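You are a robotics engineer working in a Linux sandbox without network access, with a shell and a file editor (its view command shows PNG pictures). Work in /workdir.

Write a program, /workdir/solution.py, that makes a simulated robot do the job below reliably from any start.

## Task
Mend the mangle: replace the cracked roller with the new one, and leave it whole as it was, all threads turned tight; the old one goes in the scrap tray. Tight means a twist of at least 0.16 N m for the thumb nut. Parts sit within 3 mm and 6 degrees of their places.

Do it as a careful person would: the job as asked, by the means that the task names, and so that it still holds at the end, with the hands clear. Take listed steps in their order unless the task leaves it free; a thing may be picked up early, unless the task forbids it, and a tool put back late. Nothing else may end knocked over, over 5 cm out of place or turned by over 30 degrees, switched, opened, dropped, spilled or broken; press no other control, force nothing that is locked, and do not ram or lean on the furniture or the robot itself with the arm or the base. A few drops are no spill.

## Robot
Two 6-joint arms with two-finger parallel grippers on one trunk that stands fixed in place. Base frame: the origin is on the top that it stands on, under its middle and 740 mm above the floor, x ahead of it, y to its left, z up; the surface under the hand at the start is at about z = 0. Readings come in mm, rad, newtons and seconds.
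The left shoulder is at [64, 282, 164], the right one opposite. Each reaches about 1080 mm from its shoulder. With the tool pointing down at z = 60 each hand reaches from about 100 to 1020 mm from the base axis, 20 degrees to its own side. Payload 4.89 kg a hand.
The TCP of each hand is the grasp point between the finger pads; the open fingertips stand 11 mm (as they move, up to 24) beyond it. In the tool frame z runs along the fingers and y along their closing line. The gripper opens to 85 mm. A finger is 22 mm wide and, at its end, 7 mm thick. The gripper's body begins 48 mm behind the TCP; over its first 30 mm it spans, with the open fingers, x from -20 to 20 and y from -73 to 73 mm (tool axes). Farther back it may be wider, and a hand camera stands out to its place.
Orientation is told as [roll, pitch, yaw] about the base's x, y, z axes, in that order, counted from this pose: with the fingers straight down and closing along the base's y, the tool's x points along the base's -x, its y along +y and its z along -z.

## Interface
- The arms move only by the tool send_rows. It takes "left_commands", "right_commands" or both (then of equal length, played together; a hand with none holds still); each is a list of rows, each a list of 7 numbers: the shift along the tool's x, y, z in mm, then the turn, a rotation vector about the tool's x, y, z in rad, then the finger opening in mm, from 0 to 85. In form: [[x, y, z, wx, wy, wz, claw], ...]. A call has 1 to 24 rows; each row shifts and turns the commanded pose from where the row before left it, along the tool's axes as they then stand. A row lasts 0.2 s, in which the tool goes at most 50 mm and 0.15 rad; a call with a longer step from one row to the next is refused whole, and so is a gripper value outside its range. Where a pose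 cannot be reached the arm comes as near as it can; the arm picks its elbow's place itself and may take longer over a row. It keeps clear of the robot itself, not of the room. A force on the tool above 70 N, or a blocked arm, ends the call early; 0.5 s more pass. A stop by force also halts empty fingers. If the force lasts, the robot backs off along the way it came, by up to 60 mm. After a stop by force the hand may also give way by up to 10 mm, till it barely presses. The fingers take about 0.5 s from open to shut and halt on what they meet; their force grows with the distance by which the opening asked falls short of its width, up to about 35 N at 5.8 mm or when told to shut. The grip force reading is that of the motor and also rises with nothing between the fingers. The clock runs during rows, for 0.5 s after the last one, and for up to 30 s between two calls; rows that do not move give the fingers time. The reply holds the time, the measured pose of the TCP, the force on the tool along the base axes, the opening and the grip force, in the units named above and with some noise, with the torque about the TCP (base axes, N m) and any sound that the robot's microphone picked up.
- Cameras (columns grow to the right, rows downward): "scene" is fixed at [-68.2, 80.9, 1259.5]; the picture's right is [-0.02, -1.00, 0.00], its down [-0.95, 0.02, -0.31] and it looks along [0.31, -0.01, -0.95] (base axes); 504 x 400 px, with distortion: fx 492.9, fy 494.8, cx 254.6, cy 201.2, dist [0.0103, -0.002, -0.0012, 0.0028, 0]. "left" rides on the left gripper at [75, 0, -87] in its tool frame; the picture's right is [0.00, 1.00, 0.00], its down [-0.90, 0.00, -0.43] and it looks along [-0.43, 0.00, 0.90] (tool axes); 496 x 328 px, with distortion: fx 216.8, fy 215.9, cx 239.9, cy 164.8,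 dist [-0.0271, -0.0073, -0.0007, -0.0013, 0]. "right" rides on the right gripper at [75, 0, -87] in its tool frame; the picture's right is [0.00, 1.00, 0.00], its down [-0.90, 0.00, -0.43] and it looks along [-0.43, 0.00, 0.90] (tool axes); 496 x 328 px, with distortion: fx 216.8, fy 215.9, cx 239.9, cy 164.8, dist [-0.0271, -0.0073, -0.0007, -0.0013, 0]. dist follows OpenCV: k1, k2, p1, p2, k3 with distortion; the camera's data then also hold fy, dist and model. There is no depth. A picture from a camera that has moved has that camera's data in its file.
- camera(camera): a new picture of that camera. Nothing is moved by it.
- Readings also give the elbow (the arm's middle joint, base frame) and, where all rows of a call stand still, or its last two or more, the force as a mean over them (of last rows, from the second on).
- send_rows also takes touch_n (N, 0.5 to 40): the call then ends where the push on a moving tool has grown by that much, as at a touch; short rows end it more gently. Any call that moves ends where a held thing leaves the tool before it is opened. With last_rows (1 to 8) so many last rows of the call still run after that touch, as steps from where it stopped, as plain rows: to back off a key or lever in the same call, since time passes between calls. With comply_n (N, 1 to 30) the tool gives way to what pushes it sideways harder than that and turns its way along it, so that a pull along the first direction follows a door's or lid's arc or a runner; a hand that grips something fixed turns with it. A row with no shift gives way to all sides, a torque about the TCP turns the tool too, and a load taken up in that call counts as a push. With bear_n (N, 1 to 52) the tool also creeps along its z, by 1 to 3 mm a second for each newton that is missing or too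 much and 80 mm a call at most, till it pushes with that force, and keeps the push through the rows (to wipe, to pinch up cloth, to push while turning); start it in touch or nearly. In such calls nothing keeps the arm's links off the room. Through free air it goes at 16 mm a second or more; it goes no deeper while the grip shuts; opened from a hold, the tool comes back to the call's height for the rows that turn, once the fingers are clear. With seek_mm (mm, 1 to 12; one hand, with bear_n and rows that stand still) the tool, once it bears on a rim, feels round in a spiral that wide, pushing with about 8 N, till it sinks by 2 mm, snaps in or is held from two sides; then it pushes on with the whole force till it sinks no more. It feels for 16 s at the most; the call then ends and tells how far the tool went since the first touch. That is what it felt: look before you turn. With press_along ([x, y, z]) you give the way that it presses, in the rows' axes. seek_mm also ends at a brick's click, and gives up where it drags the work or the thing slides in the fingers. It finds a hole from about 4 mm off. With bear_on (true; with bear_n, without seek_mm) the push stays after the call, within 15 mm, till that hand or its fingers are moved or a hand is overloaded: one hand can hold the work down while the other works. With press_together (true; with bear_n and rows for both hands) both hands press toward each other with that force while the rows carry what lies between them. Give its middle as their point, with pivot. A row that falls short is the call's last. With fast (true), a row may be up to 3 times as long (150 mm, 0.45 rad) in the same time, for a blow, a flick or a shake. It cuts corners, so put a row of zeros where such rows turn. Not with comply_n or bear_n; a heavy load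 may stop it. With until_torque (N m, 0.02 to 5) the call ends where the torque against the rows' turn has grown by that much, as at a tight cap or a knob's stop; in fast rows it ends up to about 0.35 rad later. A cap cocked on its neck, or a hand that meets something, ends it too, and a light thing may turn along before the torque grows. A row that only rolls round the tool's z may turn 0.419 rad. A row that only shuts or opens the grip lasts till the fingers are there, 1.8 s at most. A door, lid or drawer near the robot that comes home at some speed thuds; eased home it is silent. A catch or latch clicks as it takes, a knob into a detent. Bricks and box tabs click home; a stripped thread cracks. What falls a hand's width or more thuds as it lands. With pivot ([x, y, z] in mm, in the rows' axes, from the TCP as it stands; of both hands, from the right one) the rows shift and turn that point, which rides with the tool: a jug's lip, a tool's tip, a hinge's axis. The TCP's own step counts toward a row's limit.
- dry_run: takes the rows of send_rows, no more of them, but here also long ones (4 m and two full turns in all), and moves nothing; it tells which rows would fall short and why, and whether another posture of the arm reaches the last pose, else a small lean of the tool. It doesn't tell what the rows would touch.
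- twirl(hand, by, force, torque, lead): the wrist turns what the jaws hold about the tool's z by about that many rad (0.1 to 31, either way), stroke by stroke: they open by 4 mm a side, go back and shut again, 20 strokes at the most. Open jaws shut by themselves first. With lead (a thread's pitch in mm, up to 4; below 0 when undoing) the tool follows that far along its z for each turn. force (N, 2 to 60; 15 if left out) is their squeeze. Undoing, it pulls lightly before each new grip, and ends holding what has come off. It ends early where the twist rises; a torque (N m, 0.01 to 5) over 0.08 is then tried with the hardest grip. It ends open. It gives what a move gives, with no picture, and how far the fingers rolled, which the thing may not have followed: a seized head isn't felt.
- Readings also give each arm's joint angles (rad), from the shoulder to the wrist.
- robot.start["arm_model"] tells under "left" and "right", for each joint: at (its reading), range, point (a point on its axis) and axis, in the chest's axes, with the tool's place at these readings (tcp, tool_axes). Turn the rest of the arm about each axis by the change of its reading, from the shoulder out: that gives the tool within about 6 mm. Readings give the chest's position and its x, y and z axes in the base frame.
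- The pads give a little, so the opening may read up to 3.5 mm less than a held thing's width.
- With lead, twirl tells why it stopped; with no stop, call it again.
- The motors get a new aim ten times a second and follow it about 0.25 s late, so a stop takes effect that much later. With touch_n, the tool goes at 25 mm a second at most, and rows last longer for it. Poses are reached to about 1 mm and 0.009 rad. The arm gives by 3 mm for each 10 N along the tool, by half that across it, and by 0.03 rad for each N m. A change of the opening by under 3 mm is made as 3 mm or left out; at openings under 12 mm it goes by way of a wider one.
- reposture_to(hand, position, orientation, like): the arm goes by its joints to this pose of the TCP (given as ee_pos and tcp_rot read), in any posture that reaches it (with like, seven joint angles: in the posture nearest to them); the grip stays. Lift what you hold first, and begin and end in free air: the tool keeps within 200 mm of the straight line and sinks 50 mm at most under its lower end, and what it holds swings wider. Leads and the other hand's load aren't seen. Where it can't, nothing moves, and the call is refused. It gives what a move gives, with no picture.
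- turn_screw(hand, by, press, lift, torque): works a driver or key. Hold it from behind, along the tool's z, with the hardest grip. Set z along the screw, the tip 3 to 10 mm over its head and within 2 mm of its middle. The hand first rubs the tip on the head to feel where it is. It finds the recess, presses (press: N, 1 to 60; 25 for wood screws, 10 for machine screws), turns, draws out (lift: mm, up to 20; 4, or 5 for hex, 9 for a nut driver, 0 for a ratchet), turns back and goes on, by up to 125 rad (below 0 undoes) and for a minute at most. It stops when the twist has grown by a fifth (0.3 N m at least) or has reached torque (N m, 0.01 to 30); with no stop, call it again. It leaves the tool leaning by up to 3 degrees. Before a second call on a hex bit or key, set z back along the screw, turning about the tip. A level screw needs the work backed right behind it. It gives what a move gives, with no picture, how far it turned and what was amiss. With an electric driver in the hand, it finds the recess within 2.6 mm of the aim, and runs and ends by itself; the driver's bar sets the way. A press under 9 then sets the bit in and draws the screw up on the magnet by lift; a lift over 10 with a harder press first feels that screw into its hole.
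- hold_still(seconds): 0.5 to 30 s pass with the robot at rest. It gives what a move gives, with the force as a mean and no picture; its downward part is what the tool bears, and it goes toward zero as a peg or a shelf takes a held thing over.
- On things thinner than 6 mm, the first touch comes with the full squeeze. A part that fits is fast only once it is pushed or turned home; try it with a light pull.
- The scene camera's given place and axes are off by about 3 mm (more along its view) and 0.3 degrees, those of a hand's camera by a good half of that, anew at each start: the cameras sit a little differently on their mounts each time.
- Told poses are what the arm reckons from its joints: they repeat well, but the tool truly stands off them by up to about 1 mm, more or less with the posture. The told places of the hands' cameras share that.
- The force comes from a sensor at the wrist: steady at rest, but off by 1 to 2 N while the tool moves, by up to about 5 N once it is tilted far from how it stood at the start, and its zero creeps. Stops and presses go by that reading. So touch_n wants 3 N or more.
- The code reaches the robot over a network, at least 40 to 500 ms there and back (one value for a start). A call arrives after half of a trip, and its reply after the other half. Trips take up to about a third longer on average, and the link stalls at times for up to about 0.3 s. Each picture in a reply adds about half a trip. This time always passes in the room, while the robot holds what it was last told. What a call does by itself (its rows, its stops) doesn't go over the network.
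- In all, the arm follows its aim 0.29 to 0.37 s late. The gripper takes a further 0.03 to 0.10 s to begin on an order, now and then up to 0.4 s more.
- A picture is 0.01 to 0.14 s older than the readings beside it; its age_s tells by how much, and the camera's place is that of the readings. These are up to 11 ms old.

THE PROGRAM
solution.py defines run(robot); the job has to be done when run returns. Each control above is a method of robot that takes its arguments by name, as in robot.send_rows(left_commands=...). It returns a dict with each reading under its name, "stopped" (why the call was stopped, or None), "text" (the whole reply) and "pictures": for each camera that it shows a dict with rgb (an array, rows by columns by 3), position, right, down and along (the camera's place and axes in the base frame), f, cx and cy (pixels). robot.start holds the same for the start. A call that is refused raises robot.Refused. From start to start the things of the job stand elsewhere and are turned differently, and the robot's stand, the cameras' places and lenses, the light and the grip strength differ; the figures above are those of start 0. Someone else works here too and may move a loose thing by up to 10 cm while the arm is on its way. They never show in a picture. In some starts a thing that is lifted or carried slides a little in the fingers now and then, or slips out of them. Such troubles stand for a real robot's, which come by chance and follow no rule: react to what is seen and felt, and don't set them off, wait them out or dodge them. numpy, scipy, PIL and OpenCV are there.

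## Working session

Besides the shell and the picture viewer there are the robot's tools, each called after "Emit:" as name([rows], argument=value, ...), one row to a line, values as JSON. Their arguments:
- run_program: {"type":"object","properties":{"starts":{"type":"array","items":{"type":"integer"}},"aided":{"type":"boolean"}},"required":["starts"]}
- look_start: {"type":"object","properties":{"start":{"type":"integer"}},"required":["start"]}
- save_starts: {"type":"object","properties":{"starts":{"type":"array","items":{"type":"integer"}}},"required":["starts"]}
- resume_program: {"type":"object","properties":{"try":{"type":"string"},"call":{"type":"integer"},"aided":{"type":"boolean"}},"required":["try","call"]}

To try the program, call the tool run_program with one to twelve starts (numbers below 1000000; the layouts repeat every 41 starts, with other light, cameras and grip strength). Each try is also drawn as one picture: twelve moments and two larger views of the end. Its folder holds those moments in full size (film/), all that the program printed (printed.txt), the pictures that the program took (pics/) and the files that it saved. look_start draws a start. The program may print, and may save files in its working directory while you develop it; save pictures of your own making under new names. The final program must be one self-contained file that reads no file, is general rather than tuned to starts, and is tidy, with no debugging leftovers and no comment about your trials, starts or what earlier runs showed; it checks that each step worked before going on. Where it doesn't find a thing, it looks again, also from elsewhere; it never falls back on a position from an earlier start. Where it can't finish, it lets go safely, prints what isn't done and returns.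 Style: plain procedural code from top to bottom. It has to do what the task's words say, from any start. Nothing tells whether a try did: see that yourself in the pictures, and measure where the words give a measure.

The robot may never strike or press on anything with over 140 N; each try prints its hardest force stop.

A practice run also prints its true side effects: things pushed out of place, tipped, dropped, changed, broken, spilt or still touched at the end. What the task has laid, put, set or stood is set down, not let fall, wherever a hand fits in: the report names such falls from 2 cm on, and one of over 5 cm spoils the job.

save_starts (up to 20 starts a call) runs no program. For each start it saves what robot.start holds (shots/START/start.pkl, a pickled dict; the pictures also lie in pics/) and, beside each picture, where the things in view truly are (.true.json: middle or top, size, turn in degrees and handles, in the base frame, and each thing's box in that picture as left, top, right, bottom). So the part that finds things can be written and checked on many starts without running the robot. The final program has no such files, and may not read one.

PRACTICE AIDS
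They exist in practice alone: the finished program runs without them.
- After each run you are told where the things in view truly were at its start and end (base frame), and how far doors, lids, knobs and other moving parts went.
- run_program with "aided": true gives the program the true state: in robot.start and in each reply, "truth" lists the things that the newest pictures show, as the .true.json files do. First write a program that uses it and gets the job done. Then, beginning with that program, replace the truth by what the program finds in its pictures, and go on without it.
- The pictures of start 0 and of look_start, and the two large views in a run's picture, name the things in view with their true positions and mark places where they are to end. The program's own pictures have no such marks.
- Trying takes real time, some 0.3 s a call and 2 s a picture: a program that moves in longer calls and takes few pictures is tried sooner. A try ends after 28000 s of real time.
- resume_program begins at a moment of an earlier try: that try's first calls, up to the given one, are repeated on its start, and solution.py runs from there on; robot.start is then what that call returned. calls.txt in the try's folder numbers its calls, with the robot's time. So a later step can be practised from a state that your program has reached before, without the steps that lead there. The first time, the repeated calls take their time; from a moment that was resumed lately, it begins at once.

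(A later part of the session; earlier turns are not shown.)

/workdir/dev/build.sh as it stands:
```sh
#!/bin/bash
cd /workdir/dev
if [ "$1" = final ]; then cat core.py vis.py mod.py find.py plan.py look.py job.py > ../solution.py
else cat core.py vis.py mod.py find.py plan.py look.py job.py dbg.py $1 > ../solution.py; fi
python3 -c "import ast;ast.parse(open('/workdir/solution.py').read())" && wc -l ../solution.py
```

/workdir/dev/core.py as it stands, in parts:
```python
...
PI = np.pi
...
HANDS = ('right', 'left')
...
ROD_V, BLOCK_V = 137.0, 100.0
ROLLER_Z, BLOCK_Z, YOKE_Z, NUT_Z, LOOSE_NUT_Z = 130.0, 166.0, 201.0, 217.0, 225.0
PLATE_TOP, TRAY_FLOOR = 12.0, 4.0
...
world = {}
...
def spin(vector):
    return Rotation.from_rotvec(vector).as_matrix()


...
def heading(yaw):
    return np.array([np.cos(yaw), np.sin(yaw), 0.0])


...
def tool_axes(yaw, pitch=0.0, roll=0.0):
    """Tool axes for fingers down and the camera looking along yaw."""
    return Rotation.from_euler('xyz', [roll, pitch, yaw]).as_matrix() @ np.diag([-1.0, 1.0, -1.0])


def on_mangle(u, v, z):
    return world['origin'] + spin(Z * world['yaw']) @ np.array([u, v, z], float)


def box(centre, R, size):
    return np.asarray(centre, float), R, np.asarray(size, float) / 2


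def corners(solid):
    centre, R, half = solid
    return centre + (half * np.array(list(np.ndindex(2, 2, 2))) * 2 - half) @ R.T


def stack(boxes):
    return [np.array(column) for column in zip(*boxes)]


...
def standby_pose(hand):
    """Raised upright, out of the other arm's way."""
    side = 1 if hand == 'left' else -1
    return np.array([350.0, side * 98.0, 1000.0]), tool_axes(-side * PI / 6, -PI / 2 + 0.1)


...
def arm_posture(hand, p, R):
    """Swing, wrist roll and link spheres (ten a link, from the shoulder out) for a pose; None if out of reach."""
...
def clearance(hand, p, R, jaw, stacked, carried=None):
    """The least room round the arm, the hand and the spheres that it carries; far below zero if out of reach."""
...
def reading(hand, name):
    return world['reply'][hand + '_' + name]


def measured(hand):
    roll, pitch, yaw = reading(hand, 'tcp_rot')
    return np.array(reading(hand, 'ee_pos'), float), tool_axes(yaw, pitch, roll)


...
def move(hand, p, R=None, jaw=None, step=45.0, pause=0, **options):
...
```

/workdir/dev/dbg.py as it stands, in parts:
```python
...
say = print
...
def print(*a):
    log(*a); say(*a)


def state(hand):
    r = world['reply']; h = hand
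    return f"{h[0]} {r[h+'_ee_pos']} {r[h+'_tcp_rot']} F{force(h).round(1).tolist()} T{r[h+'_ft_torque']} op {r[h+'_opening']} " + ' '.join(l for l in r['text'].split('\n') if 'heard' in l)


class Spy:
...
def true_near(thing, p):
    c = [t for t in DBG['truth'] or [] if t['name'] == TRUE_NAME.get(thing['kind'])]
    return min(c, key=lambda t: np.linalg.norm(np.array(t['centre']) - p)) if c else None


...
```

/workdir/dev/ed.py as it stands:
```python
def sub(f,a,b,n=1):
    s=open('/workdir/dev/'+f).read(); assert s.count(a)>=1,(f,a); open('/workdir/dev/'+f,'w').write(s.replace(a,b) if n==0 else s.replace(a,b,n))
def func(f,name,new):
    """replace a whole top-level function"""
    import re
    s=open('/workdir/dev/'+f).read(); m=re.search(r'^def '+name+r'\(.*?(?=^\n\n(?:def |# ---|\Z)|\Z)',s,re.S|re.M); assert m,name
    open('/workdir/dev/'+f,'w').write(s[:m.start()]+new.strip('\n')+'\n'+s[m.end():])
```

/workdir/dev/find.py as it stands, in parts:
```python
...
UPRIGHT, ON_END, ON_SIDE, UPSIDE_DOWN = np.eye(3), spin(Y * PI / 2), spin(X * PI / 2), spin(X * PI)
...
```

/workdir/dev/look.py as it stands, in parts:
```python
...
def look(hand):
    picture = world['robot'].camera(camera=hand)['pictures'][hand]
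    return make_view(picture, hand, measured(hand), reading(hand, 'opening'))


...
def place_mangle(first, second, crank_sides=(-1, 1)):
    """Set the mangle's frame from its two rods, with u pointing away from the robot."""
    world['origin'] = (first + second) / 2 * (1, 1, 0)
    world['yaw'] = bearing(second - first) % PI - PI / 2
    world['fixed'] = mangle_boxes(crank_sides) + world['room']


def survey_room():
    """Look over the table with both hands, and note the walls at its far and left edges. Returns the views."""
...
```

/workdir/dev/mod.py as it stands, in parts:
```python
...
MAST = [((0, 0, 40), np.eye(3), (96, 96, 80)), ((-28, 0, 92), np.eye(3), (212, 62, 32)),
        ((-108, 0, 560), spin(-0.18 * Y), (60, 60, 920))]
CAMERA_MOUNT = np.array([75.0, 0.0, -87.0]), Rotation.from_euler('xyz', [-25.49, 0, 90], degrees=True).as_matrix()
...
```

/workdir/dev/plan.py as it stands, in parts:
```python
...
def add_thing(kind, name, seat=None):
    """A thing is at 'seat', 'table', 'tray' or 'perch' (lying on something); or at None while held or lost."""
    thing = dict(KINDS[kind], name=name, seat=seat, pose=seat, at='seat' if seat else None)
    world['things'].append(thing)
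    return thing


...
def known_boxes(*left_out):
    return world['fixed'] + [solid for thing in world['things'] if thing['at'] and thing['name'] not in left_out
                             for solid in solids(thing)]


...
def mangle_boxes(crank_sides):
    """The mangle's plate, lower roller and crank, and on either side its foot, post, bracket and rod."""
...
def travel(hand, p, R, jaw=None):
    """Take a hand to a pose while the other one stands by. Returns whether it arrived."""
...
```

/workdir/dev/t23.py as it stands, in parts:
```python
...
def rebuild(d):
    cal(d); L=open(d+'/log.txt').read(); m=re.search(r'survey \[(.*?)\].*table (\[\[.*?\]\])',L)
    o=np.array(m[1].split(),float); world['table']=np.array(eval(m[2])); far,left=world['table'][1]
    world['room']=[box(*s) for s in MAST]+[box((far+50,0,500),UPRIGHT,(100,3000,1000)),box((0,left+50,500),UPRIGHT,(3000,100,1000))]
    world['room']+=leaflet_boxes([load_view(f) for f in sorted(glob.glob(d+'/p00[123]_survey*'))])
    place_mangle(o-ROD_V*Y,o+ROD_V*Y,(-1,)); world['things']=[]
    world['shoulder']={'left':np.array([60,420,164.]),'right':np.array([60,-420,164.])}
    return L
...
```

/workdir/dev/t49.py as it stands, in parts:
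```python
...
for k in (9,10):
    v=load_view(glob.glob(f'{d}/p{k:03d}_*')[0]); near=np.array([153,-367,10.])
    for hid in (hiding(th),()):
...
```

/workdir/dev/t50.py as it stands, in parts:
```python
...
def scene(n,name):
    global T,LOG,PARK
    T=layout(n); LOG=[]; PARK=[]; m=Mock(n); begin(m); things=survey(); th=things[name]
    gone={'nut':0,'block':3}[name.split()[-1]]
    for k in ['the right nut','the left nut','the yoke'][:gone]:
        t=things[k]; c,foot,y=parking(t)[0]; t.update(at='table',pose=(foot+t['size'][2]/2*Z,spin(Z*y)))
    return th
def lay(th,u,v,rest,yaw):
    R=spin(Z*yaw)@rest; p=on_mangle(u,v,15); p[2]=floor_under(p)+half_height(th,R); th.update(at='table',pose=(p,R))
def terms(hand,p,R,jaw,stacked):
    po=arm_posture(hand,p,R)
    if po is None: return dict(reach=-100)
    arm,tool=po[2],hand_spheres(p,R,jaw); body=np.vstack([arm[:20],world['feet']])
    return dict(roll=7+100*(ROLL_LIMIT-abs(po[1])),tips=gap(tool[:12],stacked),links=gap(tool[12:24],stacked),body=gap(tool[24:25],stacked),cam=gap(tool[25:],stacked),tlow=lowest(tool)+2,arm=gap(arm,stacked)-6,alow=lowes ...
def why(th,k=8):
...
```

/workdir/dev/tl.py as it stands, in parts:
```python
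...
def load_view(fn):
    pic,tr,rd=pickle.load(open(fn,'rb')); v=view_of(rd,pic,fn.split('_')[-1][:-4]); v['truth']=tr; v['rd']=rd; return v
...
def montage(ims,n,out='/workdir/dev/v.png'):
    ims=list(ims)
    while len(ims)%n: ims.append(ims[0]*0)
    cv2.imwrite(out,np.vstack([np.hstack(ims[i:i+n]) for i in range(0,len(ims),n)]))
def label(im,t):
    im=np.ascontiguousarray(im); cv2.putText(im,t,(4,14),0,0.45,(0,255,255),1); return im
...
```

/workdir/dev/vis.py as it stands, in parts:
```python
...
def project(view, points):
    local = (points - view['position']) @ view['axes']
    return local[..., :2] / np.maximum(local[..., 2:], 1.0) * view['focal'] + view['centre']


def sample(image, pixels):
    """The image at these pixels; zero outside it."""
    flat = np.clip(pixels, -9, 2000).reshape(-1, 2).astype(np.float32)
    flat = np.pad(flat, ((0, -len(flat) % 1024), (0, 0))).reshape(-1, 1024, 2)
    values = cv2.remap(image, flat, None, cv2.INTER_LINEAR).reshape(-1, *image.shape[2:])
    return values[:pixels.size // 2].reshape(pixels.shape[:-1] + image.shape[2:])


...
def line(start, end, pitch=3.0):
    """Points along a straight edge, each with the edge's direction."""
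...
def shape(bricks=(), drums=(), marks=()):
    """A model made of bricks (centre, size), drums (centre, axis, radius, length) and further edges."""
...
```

Emit:
run_program(starts=[12], aided=true)

```text
start 12: the program ran to its end; ended at 146 s after 87 calls; force stops 0; side effects: none; picture: runs/030_start12/film.png
truly, at the start (base frame, mm): new roller middle [370.0, 371.0, 21.0], turned 2.0 degrees; bearing block middle [348.0, 50.0, 166.0], turned -90.0 degrees; bearing block middle [348.0, -150.0, 166.0], turned -90.0 degrees; yoke bar middle [347.0, -50.0, 201.0], turned -90.0 degrees; thumb nut middle [348.0, 87.0, 217.0], turned -90.0 degrees; thumb nut middle [348.0, -187.0, 217.0], turned -90.0 degrees; cracked roller middle [349.0, -50.0, 130.0], turned -90.0 degrees; scrap top [368.0, -395.0, 4.0], turned -90.0 degrees; cranked lower roller middle [348.0, -69.0, 84.0], turned to 0.0 degrees (shut 0.0, open 360.0)
truly, at the end (base frame, mm): bearing block middle [348.0, 50.0, 166.0], turned -90.0 degrees; bearing block middle [348.0, -150.0, 166.0], turned -90.0 degrees; yoke bar middle [347.0, -50.0, 201.0], turned -90.0 degrees; thumb nut middle [348.0, 87.0, 217.0], turned -90.0 degrees; thumb nut middle [348.0, -187.0, 217.0], turned -90.0 degrees; cracked roller middle [349.0, -50.0, 130.0], turned -90.0 degrees; scrap top [368.0, -395.0, 4.0], turned -90.0 degrees; cranked lower roller middle [348.0, -69.0, 84.0], turned to 0.0 degrees (shut 0.0, open 360.0); scrap tray middle [368.0, -395.0, 15.0], turned -90.0 degrees; roller cradle middle [358.0, 280.0, 13.0], turned 0.0 degrees
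truly, parts that move: cranked lower roller turns from 0 (shut) to 360 (open) degrees: 0 at the start, 0 to 0 on the way, 0 at the end
0 (0, -150, 50) 1.3 130 right 7
0 (0, 0, 50) 1.3 130 right 8
0 (0, 100, 50) 0.6 130 right 9
-90 (0, -130, 60) 1.3 130 right 10
-60 (0, -130, 60) 1.3 130 right 11
-35 (0, -130, 60) 1.3 130 right 12
90 (0, 110, 60) 1.15 130 left 13
60 (0, 110, 60) 1.15 130 left 14
no -130
130 (0, 110, 60) 0.8 130 right 15
160 (0, -60, 40) 0.8 130 right 16
```

```bash
cd /workdir/dev && ./build.sh final >/dev/null; cat > t51.py <<'E'
exec(open('t23.py').read().split("if __name__=='__main__':\n  last")[0])
d=sorted(glob.glob('/workdir/runs/030*'))[0]; rebuild(d)
def wire(v,boxes,k=2,crop=None):
    im=cv2.resize((255*(v['rgb'][:,:,::-1].clip(0,255)/255.)**0.6).astype(np.uint8),None,fx=k,fy=k,interpolation=cv2.INTER_CUBIC)
    for b in boxes:
        c=corners(b)
        if ((c-v['position'])@v['axes'][:,2]).min()<5: continue
        u=((project(v,c)+0.5)*k-0.5).round().astype(int)
        for i in range(8):
            for j in (1,2,4):
                if not i&j: cv2.line(im,tuple(u[i].tolist()),tuple(u[i|j].tolist()),(255,0,255),1,cv2.LINE_AA)
    return im
if __name__=='__main__':
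    fs=sorted(glob.glob(d+'/p0*_run_*'))
    montage([label(wire(load_view(f),[],1),f[-18:]) for f in fs],3)
E
python3 t51.py
```

```text
(no output)
```

View /workdir/dev/v.png

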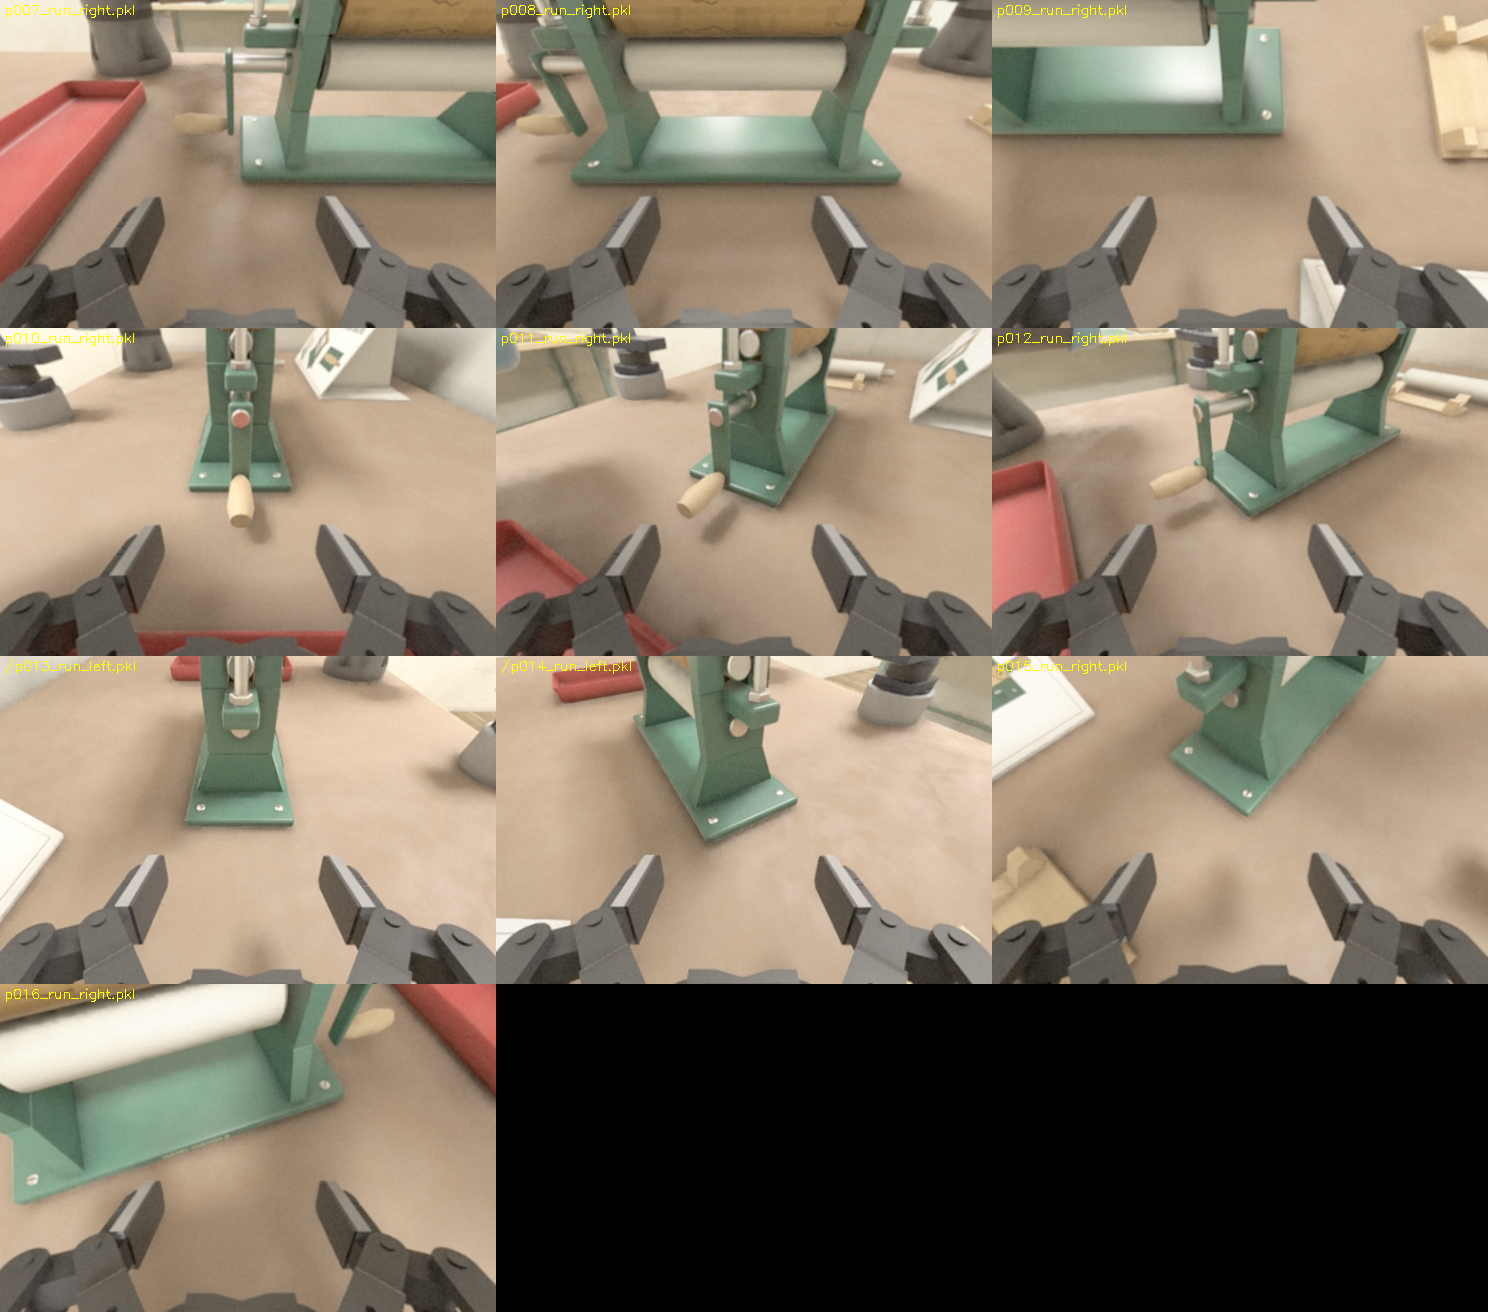

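```bash
cd /workdir/dev && cat > t52.py <<'E'
exec(open('t51.py').read().split("if __name__=='__main__':\n    fs")[0])
def ortho(k,fn,a0,a1,b0,b1,s=3):
    v=load_view(glob.glob(f'{d}/p{k:03d}_*')[0])
    A,B=np.meshgrid(np.arange(a0,a1,1/s),np.arange(b1,b0,-1/s)); P=fn(A,B); P=world['origin']+P
    im=sample((255*(v['rgb'][:,:,::-1].clip(0,255)/255.)**0.7).astype(np.float32),project(v,P)).astype(np.uint8).copy()
    for a in range(-300,300,20):
        if a0<=a<a1: cv2.line(im,(int((a-a0)*s),0),(int((a-a0)*s),im.shape[0]),(255,0,255) if a%100==0 else (200,120,120),1); cv2.putText(im,str(a),(int((a-a0)*s)+1,10),0,0.33,(0,0,0),1)
        if b0<=a<b1: cv2.line(im,(0,int((b1-a)*s)),(im.shape[1],int((b1-a)*s)),(200,120,120),1); cv2.putText(im,str(a),(0,int((b1-a)*s)-2),0,0.33,(0,0,0),1)
    return im
r1=np.hstack([ortho(7,lambda A,B:np.dstack([0*A,A,B]),-240,-60,0,150),ortho(8,lambda A,B:np.dstack([0*A,A,B]),-140,180,0,150)])
r2=np.hstack([ortho(10,lambda A,B:np.dstack([A,0*A-109,B]),-70,70,0,150),ortho(13,lambda A,B:np.dstack([A,0*A+109,B]),-70,70,0,150),ortho(10,lambda A,B:np.dstack([A,0*A-163,B]),-55,55,0,150),ortho(13,lambda A,B:np.dstack([A,0*A+148,B]),-55,55,0,150)])
cv2.imwrite('v.png',np.vstack([r1,r2]))
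E
python3 t52.py
```

```text
(no output)
```

View /workdir/dev/v.png

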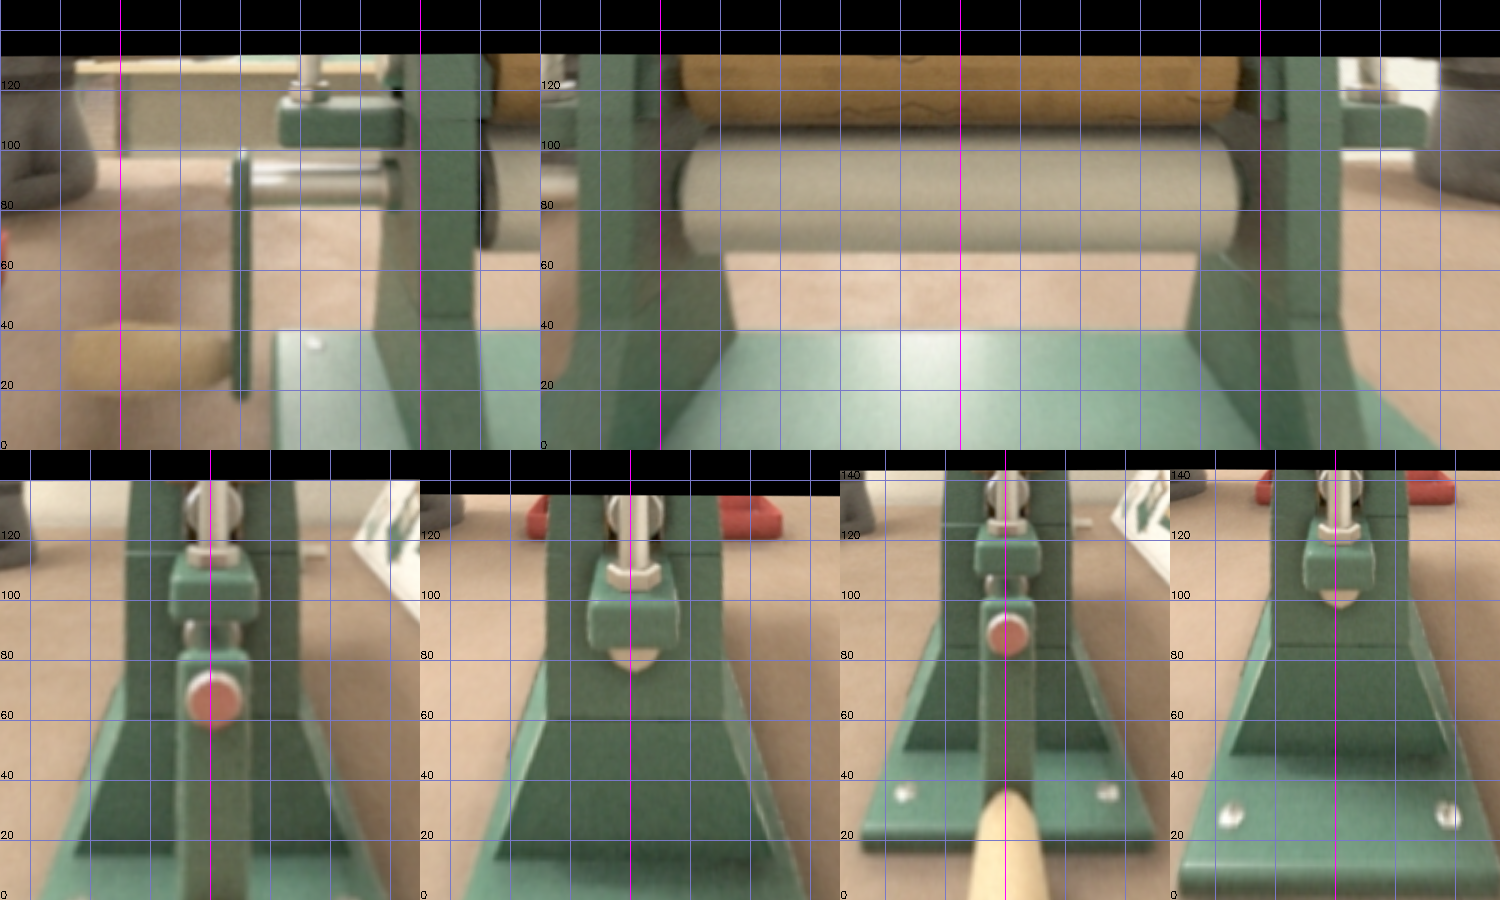

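```bash
cd /workdir/dev && grep -n hold_still ../runs/029_start5000{00,02,11}/calls.txt; tail -n1 ../runs/029_start5000{00,11}/calls.txt; python3 - <<'E'
from ed import func
func('plan.py','mangle_boxes','''def mangle_boxes(crank_sides):
    """The mangle's plate, lower roller and crank, and on either side its post with the foot, bracket and rod."""
    pieces = [(0, 0, 6, 110, 284, PLATE_TOP, 0)] + [(0, 0, 88, 43, 182, 18, eighth * PI / 4) for eighth in range(4)]
    for side in crank_sides:
        pieces += [(0, side * 137, 88, 18, 56, 18, 0), (0, side * 160, 58, 20, 8, 82, 0),
                   (0, side * 190, 31, 24, 54, 24, 0)]
    for side in (-1, 1):
        pieces += [(0, side * BLOCK_V, 88, 60, 18, 154, 0), (0, side * 128, 108, 26, 42, 18, 0),
                   (0, side * ROD_V, 170, 8, 8, 120, 0)]
        pieces += [(out * 30, side * BLOCK_V, 33, 17, 18, 52, -out * 0.34) for out in (-1, 1)]
    return [box(on_mangle(*piece[:3]), spin(Z * world['yaw']) @ spin(Y * piece[6]), piece[3:6]) for piece in pieces]
''')
E
cat > t53.py <<'E'
exec(open('t51.py').read().split("if __name__=='__main__':\n    fs")[0])
montage([wire(load_view(glob.glob(f'{d}/p{k:03d}_*')[0]),mangle_boxes((-1,)),2)[:400,150:850] for k in (8,11,12,14)],2)
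E
python3 t53.py
cat > resumed.py <<'E'


def resumed(robot, ox, oy, leaflet=None):
    """Rebuild the world in a resumed try."""
    world.update(robot=robot, reply=robot.start, main=HANDS[0], busy='right', load=None, bumps=0)
    world.update(things=[], blocked=[], origin=300 * X)
    world['aim'] = {hand: measured(hand) for hand in HANDS}
    world['jaw'] = {hand: reading(hand, 'opening') for hand in HANDS}
    world['mount'], world['tint'] = {hand: CAMERA_MOUNT for hand in HANDS}, {}
    world['shoulder'] = {'left': np.array([60, 420, 164.]), 'right': np.array([60, -420, 164.])}
    world['feet'] = np.array([(*world['shoulder'][hand][:2], z, 78) for hand in HANDS for z in (0, 50, 100, 160)])
    world['resting'] = {hand: arm_posture(hand, *standby_pose(hand))[2] for hand in HANDS}
    world['fixed'] = world['room'] = [box(*solid) for solid in MAST]
    move('right', np.r_[world['aim']['right'][0][:2], 400])
    views = survey_room()
    o = np.array([ox, oy, 0.])
    world['origin'] = o
    if leaflet:
        R = spin(Z * np.radians(leaflet[2] + 90)); foot = np.r_[leaflet[:2], 0] - R @ (96, 0, 0); width = 430
        world['room'] += [box(foot + R @ (70, 0, 131), R @ spin(Y * 0.46), (8, width, 296)), box(foot + R @ (162, 0, 133), R, (64, width, 266)), box(foot + R @ (115, 0, 40), R, (150, width, 80))]
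    rods = [o + (0, s * ROD_V, 0) for s in (-1, 1)]; place_mangle(*rods, (-1,))
    across, along = spin(Z * world['yaw']), spin(Z * (world['yaw'] + PI / 2))
    for side, word, rod in zip((-1, 1), ('right', 'left'), rods):
        add_thing('nut', f'the {word} nut', (np.r_[rod[:2], LOOSE_NUT_Z], across))
        add_thing('block', f'the {word} block', (on_mangle(0, side * BLOCK_V, BLOCK_Z), along * (side, side, 1)))
    add_thing('yoke', 'the yoke', (on_mangle(0, 0, YOKE_Z), along))
    old = add_thing('old roller', 'the cracked roller', (on_mangle(0, 0, ROLLER_Z), along))
    world['tray'], new = add_thing('tray', 'the scrap tray'), add_thing('new roller', 'the new roller', old['seat'])
    world['tray'].update(pose=(o + (20, -345, 15), UPRIGHT), at='table')
    add_thing('cradle', 'the cradle').update(pose=(o + (10, 330, 13), UPRIGHT), at='table')
    return {thing['name']: thing for thing in world['things']}


def lies(thing, p, yaw=0, rest=UPRIGHT, at='table'):
    thing.update(at=at, pose=(np.array(p, float), spin(Z * np.radians(yaw)) @ rest))
E
cat > probe3.py <<'E'


def run(robot):
    T = resumed(Spy(robot), 347.5, 50, (640, 385, -90))
    lies(T['the new roller'], (512, 250, 21), 106); lies(T['the right nut'], (230, -149, 8))
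    nut = T['the left nut']; nut['at'] = None; hand = 'right'
    c = np.array([335., -3, 20])
    for n, (yaw, pitch, drag) in enumerate([(-0.35, 1.2, (25, 10, 0)), (0, 1.1, (0, 30, 0)), (0, 1.1, (-25, 0, 0)), (0, 1.1, (50, 0, 0))]):
        yaw = -yaw
        R = tool_axes(yaw, pitch); drag = np.array(drag, float)
        p = c + 8 * Z - 4 * drag / np.linalg.norm(drag) - R @ (-11, 0, 24)
        say(n, 'room', clearance(hand, p + 6 * Z, R, 0, stack(known_boxes())), clearance(hand, p + 6 * Z + 90 * heading(yaw), R, 0, stack(known_boxes())))
        if clearance(hand, p + 6 * Z, R, 0, stack(known_boxes())) < 0: break
        say(travel(hand, p + 6 * Z + 90 * heading(yaw), R, 0), move(hand, p + 6 * Z, step=5, touch_n=6))
        say(move(hand, p - 6 * Z, step=2, touch_n=4), (measured(hand)[0] - p).round(1), state(hand))
        for k in range(2):
            move(hand, world['aim'][hand][0] + drag / 2, step=3, pause=2); say('  ', state(hand))
        move(hand, world['aim'][hand][0] + 8 * Z); move(hand, world['aim'][hand][0] + 70 * heading(yaw), step=10)
        look(hand); t = true_near(nut, c); say(t); c = np.array(t['centre'], float)
E
cat resumed.py probe3.py > /tmp/x.py; ./build.sh /tmp/x.py
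```

```text
../runs/029_start500000/calls.txt:143:143 298.9 s hold_still
../runs/029_start500000/calls.txt:311:311 595.5 s hold_still
../runs/029_start500002/calls.txt:86:86 183.7 s hold_still
../runs/029_start500011/calls.txt:146:146 308.6 s hold_still
==> ../runs/029_start500000/calls.txt <==
522 961.2 s send_rows

==> ../runs/029_start500011/calls.txt <==
178 349.8 s send_rows
1735 ../solution.py
```

View /workdir/dev/v.png

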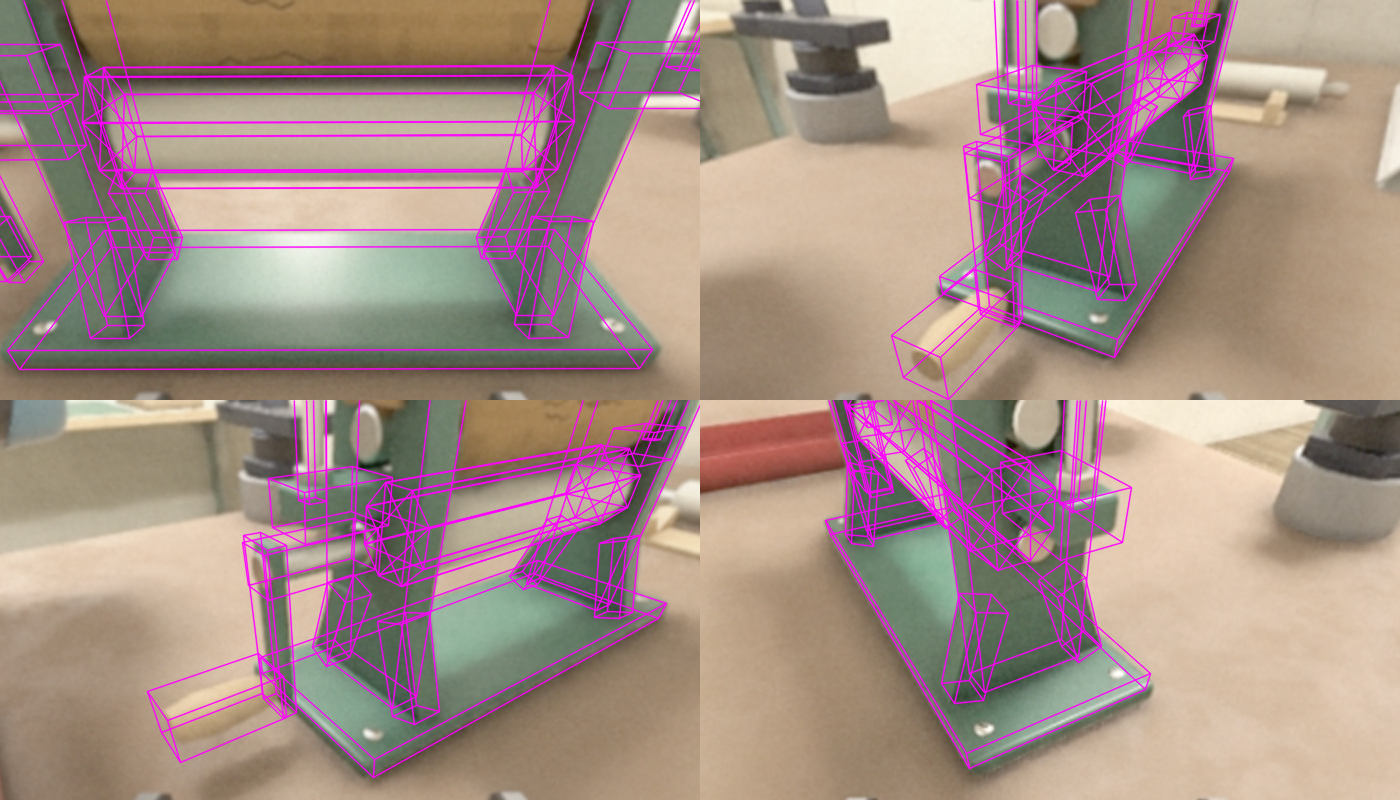

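Emit:
resume_program(try="029_start500011", call=148, aided=true)

```text
start 500011: the program crashed; ended at 322 s after 6 calls; force stops 0; side effects: none; picture: runs/031_start500011/film.png
truly, at the start (base frame, mm): new roller middle [512.0, 250.0, 21.0], turned 106.0 degrees; bearing block middle [348.0, 150.0, 166.0], turned -90.0 degrees; bearing block middle [348.0, -50.0, 166.0], turned -90.0 degrees; yoke bar middle [348.0, 50.0, 201.0], turned -90.0 degrees; thumb nut middle [348.0, 187.0, 217.0], turned -90.0 degrees; thumb nut middle [348.0, -87.0, 217.0], turned -90.0 degrees; cracked roller middle [348.0, 50.0, 130.0], turned -90.0 degrees; scrap top [368.0, -295.0, 4.0], turned -90.0 degrees; cranked lower roller middle [348.0, 31.0, 84.0], turned to 0.0 degrees (shut 0.0, open 360.0)
truly, at the end (base frame, mm): new roller middle [512.0, 250.0, 21.0], turned 106.0 degrees; bearing block middle [348.0, -50.0, 166.0], turned -90.0 degrees; yoke bar middle [348.0, 50.0, 201.0], turned -90.0 degrees; thumb nut middle [335.0, -3.0, 20.0], turned 69.0 degrees; thumb nut middle [230.0, -149.0, 8.0], turned 38.0 degrees; cracked roller middle [348.0, 50.0, 130.0], turned -90.0 degrees; scrap top [368.0, -295.0, 4.0], turned -90.0 degrees
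truly, parts that move: cranked lower roller turns from 0 (shut) to 360 (open) degrees: 0 at the start, 0 to 0 on the way, 0 at the end
Traceback (most recent call last):
  File "solution.py", line 1720, in run
    T = resumed(Spy(robot), 347.5, 50, (640, 385, -90))
  File "solution.py", line 1696, in resumed
    views = survey_room()
  File "solution.py", line 1204, in survey_room
    if not travel(hand, *ready_pose(hand), 85):
           ~~~~~~^^^^^^^^^^^^^^^^^^^^^^^^^^^^^
  File "solution.py", line 788, in travel
    move(hand, *ready_pose(hand))
    ~~~~^^^^^^^^^^^^^^^^^^^^^^^^^
  File "solution.py", line 250, in move
    return send(hand, rows + still_rows(jaw, pause), **options)
  File "solution.py", line 1635, in inner
    t0 = time.process_time(); r = f(*a, **k); DBG['dt'] = time.process_time() - t0
                                  ~^^^^^^^^^
  File "solution.py", line 206, in send
    world['reply'] = world['robot'].send_rows(**{hand + '_commands': part}, **options)
                     ~~~~~~~~~~~~~~~~~~~~~~~~^^^^^^^^^^^^^^^^^^^^^^^^^^^^^^^^^^^^^^^^^
Refused: 85.1 is not a number from 0 to 85
```

```bash
cd /workdir/dev && sed -i "s/{hand: reading(hand, 'opening') for hand in HANDS}/{hand: min(85, reading(hand, 'opening')) for hand in HANDS}/" resumed.py && sed -i 's/(0, 0, 6, 110, 284, PLATE_TOP, 0)/(0, 0, 6, 110, 290, PLATE_TOP, 0)/' plan.py && cat resumed.py probe3.py > /tmp/x.py; ./build.sh /tmp/x.py
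```

```text
1735 ../solution.py
```

Emit:
resume_program(try="029_start500011", call=148, aided=true)

```text
start 500011: the program ran to its end; ended at 343 s after 19 calls; force stops 0; side effects: none; picture: runs/032_start500011/film.png
truly, at the start (base frame, mm): new roller middle [512.0, 250.0, 21.0], turned 106.0 degrees; bearing block middle [348.0, 150.0, 166.0], turned -90.0 degrees; bearing block middle [348.0, -50.0, 166.0], turned -90.0 degrees; yoke bar middle [348.0, 50.0, 201.0], turned -90.0 degrees; thumb nut middle [348.0, 187.0, 217.0], turned -90.0 degrees; thumb nut middle [348.0, -87.0, 217.0], turned -90.0 degrees; cracked roller middle [348.0, 50.0, 130.0], turned -90.0 degrees; scrap top [368.0, -295.0, 4.0], turned -90.0 degrees; cranked lower roller middle [348.0, 31.0, 84.0], turned to 0.0 degrees (shut 0.0, open 360.0)
truly, at the end (base frame, mm): new roller middle [512.0, 250.0, 21.0], turned 106.0 degrees; bearing block middle [348.0, 150.0, 166.0], turned -90.0 degrees; bearing block middle [348.0, -50.0, 166.0], turned -90.0 degrees; yoke bar middle [348.0, 50.0, 201.0], turned -90.0 degrees; thumb nut middle [335.0, -3.0, 20.0], turned 69.0 degrees; thumb nut middle [230.0, -149.0, 8.0], turned 38.0 degrees; cracked roller middle [348.0, 50.0, 130.0], turned -90.0 degrees; scrap top [368.0, -295.0, 4.0], turned -90.0 degrees
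truly, parts that move: cranked lower roller turns from 0 (shut) to 360 (open) degrees: 0 at the start, 0 to 0 on the way, 0 at the end
0 room -11.094322069799176 11.06273931814853
```

```bash
cd /workdir/dev && cat > t54.py <<'E'
import sys; sys.argv[0]='x'; exec(open('t50.py').read())
th=scene(500011%41,'the left nut')
for u,v in ((-13,-53),(0,0),(0,-75)):
    lay(th,u,v,UPRIGHT,0); c=th['pose'][0]; st=stack(known_boxes(th['name'])); out=[]
    for hand,yaw,pitch in itertools.product(HANDS,np.arange(24)*PI/12,(0.7,0.85,1,1.15,1.3,1.4,-0.7,-0.85,-1)):
        R=tool_axes(yaw,pitch); p=c+11*Z-R@(-11*np.sign(pitch),0,24)
        t=terms(hand,p,R,0,st); k=min(t,key=t.get); out.append((round(t[k],1),k,hand,round(np.degrees(yaw)),pitch))
    print(u,v,sorted(out)[::-1][:10])
    why(th,6)
E
python3 t54.py
```

```text
-13 -53 [(np.float64(8.0), 'arm', 'right', 150, 1.4), (np.float64(5.6), 'links', 'right', 135, 1.4), (np.float64(5.2), 'arm', 'right', 150, 1.3), (np.float64(4.3), 'links', 'left', 345, -1), (np.float64(4.3), 'links', 'left', 165, 1), (np.float64(3.5), 'links', 'right', 15, 1.4), (np.float64(3.5), 'links', 'left', 15, 1.4), (np.float64(3.2), 'links', 'right', 150, 1.15), (np.float64(2.1), 'arm', 'right', 195, 1.15), (np.float64(1.6), 'alow', 'left', 150, 1.15)]
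4.0 ('links', 0) right [  0. -45. -14.] 10 [ 8.  0. 24.] None False
4.0 ('links', 0) left [  0. -45. -14.] 10 [ 8.  0. 24.] None False
2.9 ('arm', 0) right [150.  66.   0.] 16 [-6.  0. 19.] [-40.   0.  45.] True
2.9 ('arm', 0) right [150.  66.   0.] 10 [-6.  0. 19.] [-40.   0.  45.] True
1.6 ('links', 0) right [  0. -45. -14.] 16 [ 8.  0. 24.] False False
1.6 ('links', 0) left [  0. -45. -14.] 16 [ 8.  0. 24.] False False
0 0 [(np.float64(11.5), 'tips', 'right', 345, 1.4), (np.float64(11.5), 'tips', 'right', 0, 1.4), (np.float64(11.5), 'tips', 'left', 345, 1.4), (np.float64(11.5), 'tips', 'left', 0, 1.4), (np.float64(10.6), 'tips', 'right', 0, 1.3), (np.float64(10.6), 'tips', 'left', 0, 1.3), (np.float64(10.6), 'arm', 'right', 15, 1.4), (np.float64(10.6), 'arm', 'left', 15, 1.4), (np.float64(8.4), 'links', 'right', 345, 1.3), (np.float64(8.4), 'links', 'right', 15, 1.3)]
16.8 ('links', 0) right [ 0. 66.  0.] 16 [-6.  0. 19.] [90.  0. 45.] True
16.8 ('links', 0) left [ 0. 66.  0.] 16 [-6.  0. 19.] [90.  0. 45.] True
16.4 ('links', 0) right [ 0. 66.  0.] 10 [-6.  0. 19.] [90.  0. 45.] True
16.4 ('links', 0) left [ 0. 66.  0.] 10 [-6.  0. 19.] [90.  0. 45.] True
7.7 ('links', 0) right [  0.  66. -14.] 10 [-11.   0.  21.] None False
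7.7 ('links', 0) right [ 0. 66. 14.] 10 [-11.   0.  21.] None False
0 -75 [(np.float64(7.7), 'links', 'right', 30, 1.4), (np.float64(7.7), 'links', 'left', 30, 1.4), (np.float64(2.4), 'links', 'right', 15, 1.4), (np.float64(2.4), 'links', 'left', 15, 1.4), (np.float64(2.1), 'links', 'right', 30, 1.3), (np.float64(2.1), 'links', 'left', 30, 1.3), (np.float64(1.8), 'links', 'right', 15, 1.3), (np.float64(1.8), 'links', 'left', 15, 1.3), (np.float64(-0.9), 'links', 'right', 15, 1.15), (np.float64(-0.9), 'links', 'left', 15, 1.15)]
-6.0 ('tips', 0) right [ 30.  66. -14.] 10 [-11.   0.  21.] False False
-6.0 ('tips', 0) right [150.  66.  14.] 10 [-11.   0.  21.] False False
-6.0 ('tips', 0) left [ 30.  66. -14.] 10 [-11.   0.  21.] False False
-7.9 ('tips', 0) right [ 30.  66. -14.] 16 [-11.   0.  21.] False False
-7.9 ('tips', 0) right [150.  66.  14.] 16 [-11.   0.  21.] False False
-7.9 ('tips', 0) left [ 30.  66. -14.] 16 [-11.   0.  21.] False False
```

```bash
cd /workdir/dev && sed -i 's/\[(-0.35, 1.2, (25, 10, 0)), (0, 1.1, (0, 30, 0)), (0, 1.1, (-25, 0, 0)), (0, 1.1, (50, 0, 0))\]/[(-0.26, 1.4, (20, 20, 0)), (0, 1.3, (0, 30, 0)), (0, 1.3, (-20, 0, 0)), (0, 1.3, (40, 0, 0)), (0, 0.8, (40, 0, 0))]/' probe3.py && cat resumed.py probe3.py > /tmp/x.py; ./build.sh /tmp/x.py
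```

```text
1735 ../solution.py
```

Emit:
resume_program(try="029_start500011", call=148, aided=true)

```text
start 500011: the program ran to its end; ended at 343 s after 19 calls; force stops 0; side effects: none; picture: runs/033_start500011/film.png
truly, at the start (base frame, mm): new roller middle [512.0, 250.0, 21.0], turned 106.0 degrees; bearing block middle [348.0, 150.0, 166.0], turned -90.0 degrees; bearing block middle [348.0, -50.0, 166.0], turned -90.0 degrees; yoke bar middle [348.0, 50.0, 201.0], turned -90.0 degrees; thumb nut middle [348.0, 187.0, 217.0], turned -90.0 degrees; thumb nut middle [348.0, -87.0, 217.0], turned -90.0 degrees; cracked roller middle [348.0, 50.0, 130.0], turned -90.0 degrees; scrap top [368.0, -295.0, 4.0], turned -90.0 degrees; cranked lower roller middle [348.0, 31.0, 84.0], turned to 0.0 degrees (shut 0.0, open 360.0)
truly, at the end (base frame, mm): new roller middle [512.0, 250.0, 21.0], turned 106.0 degrees; bearing block middle [348.0, 150.0, 166.0], turned -90.0 degrees; bearing block middle [348.0, -50.0, 166.0], turned -90.0 degrees; yoke bar middle [348.0, 50.0, 201.0], turned -90.0 degrees; thumb nut middle [335.0, -3.0, 20.0], turned 69.0 degrees; thumb nut middle [230.0, -149.0, 8.0], turned 38.0 degrees; cracked roller middle [348.0, 50.0, 130.0], turned -90.0 degrees; scrap top [368.0, -295.0, 4.0], turned -90.0 degrees
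truly, parts that move: cranked lower roller turns from 0 (shut) to 360 (open) degrees: 0 at the start, 0 to 0 on the way, 0 at the end
0 room -0.23603224854146632 15.465379893006585
```

```bash
cd /workdir/dev && sed -i 's/stack(known_boxes())) < 0: break/stack(known_boxes())) < -3: break/; s/p = c + 8 \* Z - 4 \* drag/p = c + 8 * Z - (4 if n else 0) * drag/' probe3.py && cat resumed.py probe3.py > /tmp/x.py; ./build.sh /tmp/x.py
```

```text
1735 ../solution.py
```

Emit:
resume_program(try="029_start500011", call=148, aided=true)

```text
start 500011: the program ran to its end; ended at 367 s after 30 calls; force stops 0; side effects: none; picture: runs/034_start500011/film.png
truly, at the start (base frame, mm): new roller middle [512.0, 250.0, 21.0], turned 106.0 degrees; bearing block middle [348.0, 150.0, 166.0], turned -90.0 degrees; bearing block middle [348.0, -50.0, 166.0], turned -90.0 degrees; yoke bar middle [348.0, 50.0, 201.0], turned -90.0 degrees; thumb nut middle [348.0, 187.0, 217.0], turned -90.0 degrees; thumb nut middle [348.0, -87.0, 217.0], turned -90.0 degrees; cracked roller middle [348.0, 50.0, 130.0], turned -90.0 degrees; scrap top [368.0, -295.0, 4.0], turned -90.0 degrees; cranked lower roller middle [348.0, 31.0, 84.0], turned to 0.0 degrees (shut 0.0, open 360.0)
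truly, at the end (base frame, mm): new roller middle [512.0, 250.0, 21.0], turned 106.0 degrees; bearing block middle [348.0, 150.0, 166.0], turned -90.0 degrees; bearing block middle [348.0, -50.0, 166.0], turned -90.0 degrees; yoke bar middle [348.0, 50.0, 201.0], turned -90.0 degrees; thumb nut middle [322.0, -12.0, 20.0], turned 53.0 degrees; thumb nut middle [230.0, -149.0, 8.0], turned 38.0 degrees; cracked roller middle [348.0, 50.0, 130.0], turned -90.0 degrees; scrap top [368.0, -295.0, 4.0], turned -90.0 degrees; cranked lower roller middle [348.0, 31.0, 84.0], turned to 0.0 degrees (shut 0.0, open 360.0); scrap tray middle [368.0, -295.0, 15.0], turned -90.0 degrees; roller cradle middle [358.0, 380.0, 13.0], turned 0.0 degrees; mangle leaflet middle [640.0, 413.0, 133.0], turned -91.0 degrees
truly, parts that move: cranked lower roller turns from 0 (shut) to 360 (open) degrees: 0 at the start, 0 to 0 on the way, 0 at the end
0 room 1.8191169879981786 15.465379893006585
True True
False [-0.8  0.9  0.4] r [355.2, 3.5, 43.3] [0.0, 1.4, 0.255] F[2.6, -4.8, 0.8] T[0.05, 0.07, -0.83] op 0.0 
   r [365.7, 12.9, 43.7] [-0.005, 1.4, 0.251] F[3.8, -4.4, 2.4] T[-0.01, 0.17, -0.79] op 0.0 
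   r [375.4, 22.9, 43.4] [-0.002, 1.398, 0.255] F[3.8, -5.1, -0.2] T[0.02, 0.11, -0.88] op 0.0 
{'name': 'thumb nut', 'centre': [322.0, -12.0, 20.0], 'size': [30.0, 30.0, 16.0], 'yaw': 53.0, 'tilt': 0, 'foot_top_z': [12.0, 28.0]}
1 room -17.833457082739585 25.50461402457457
```

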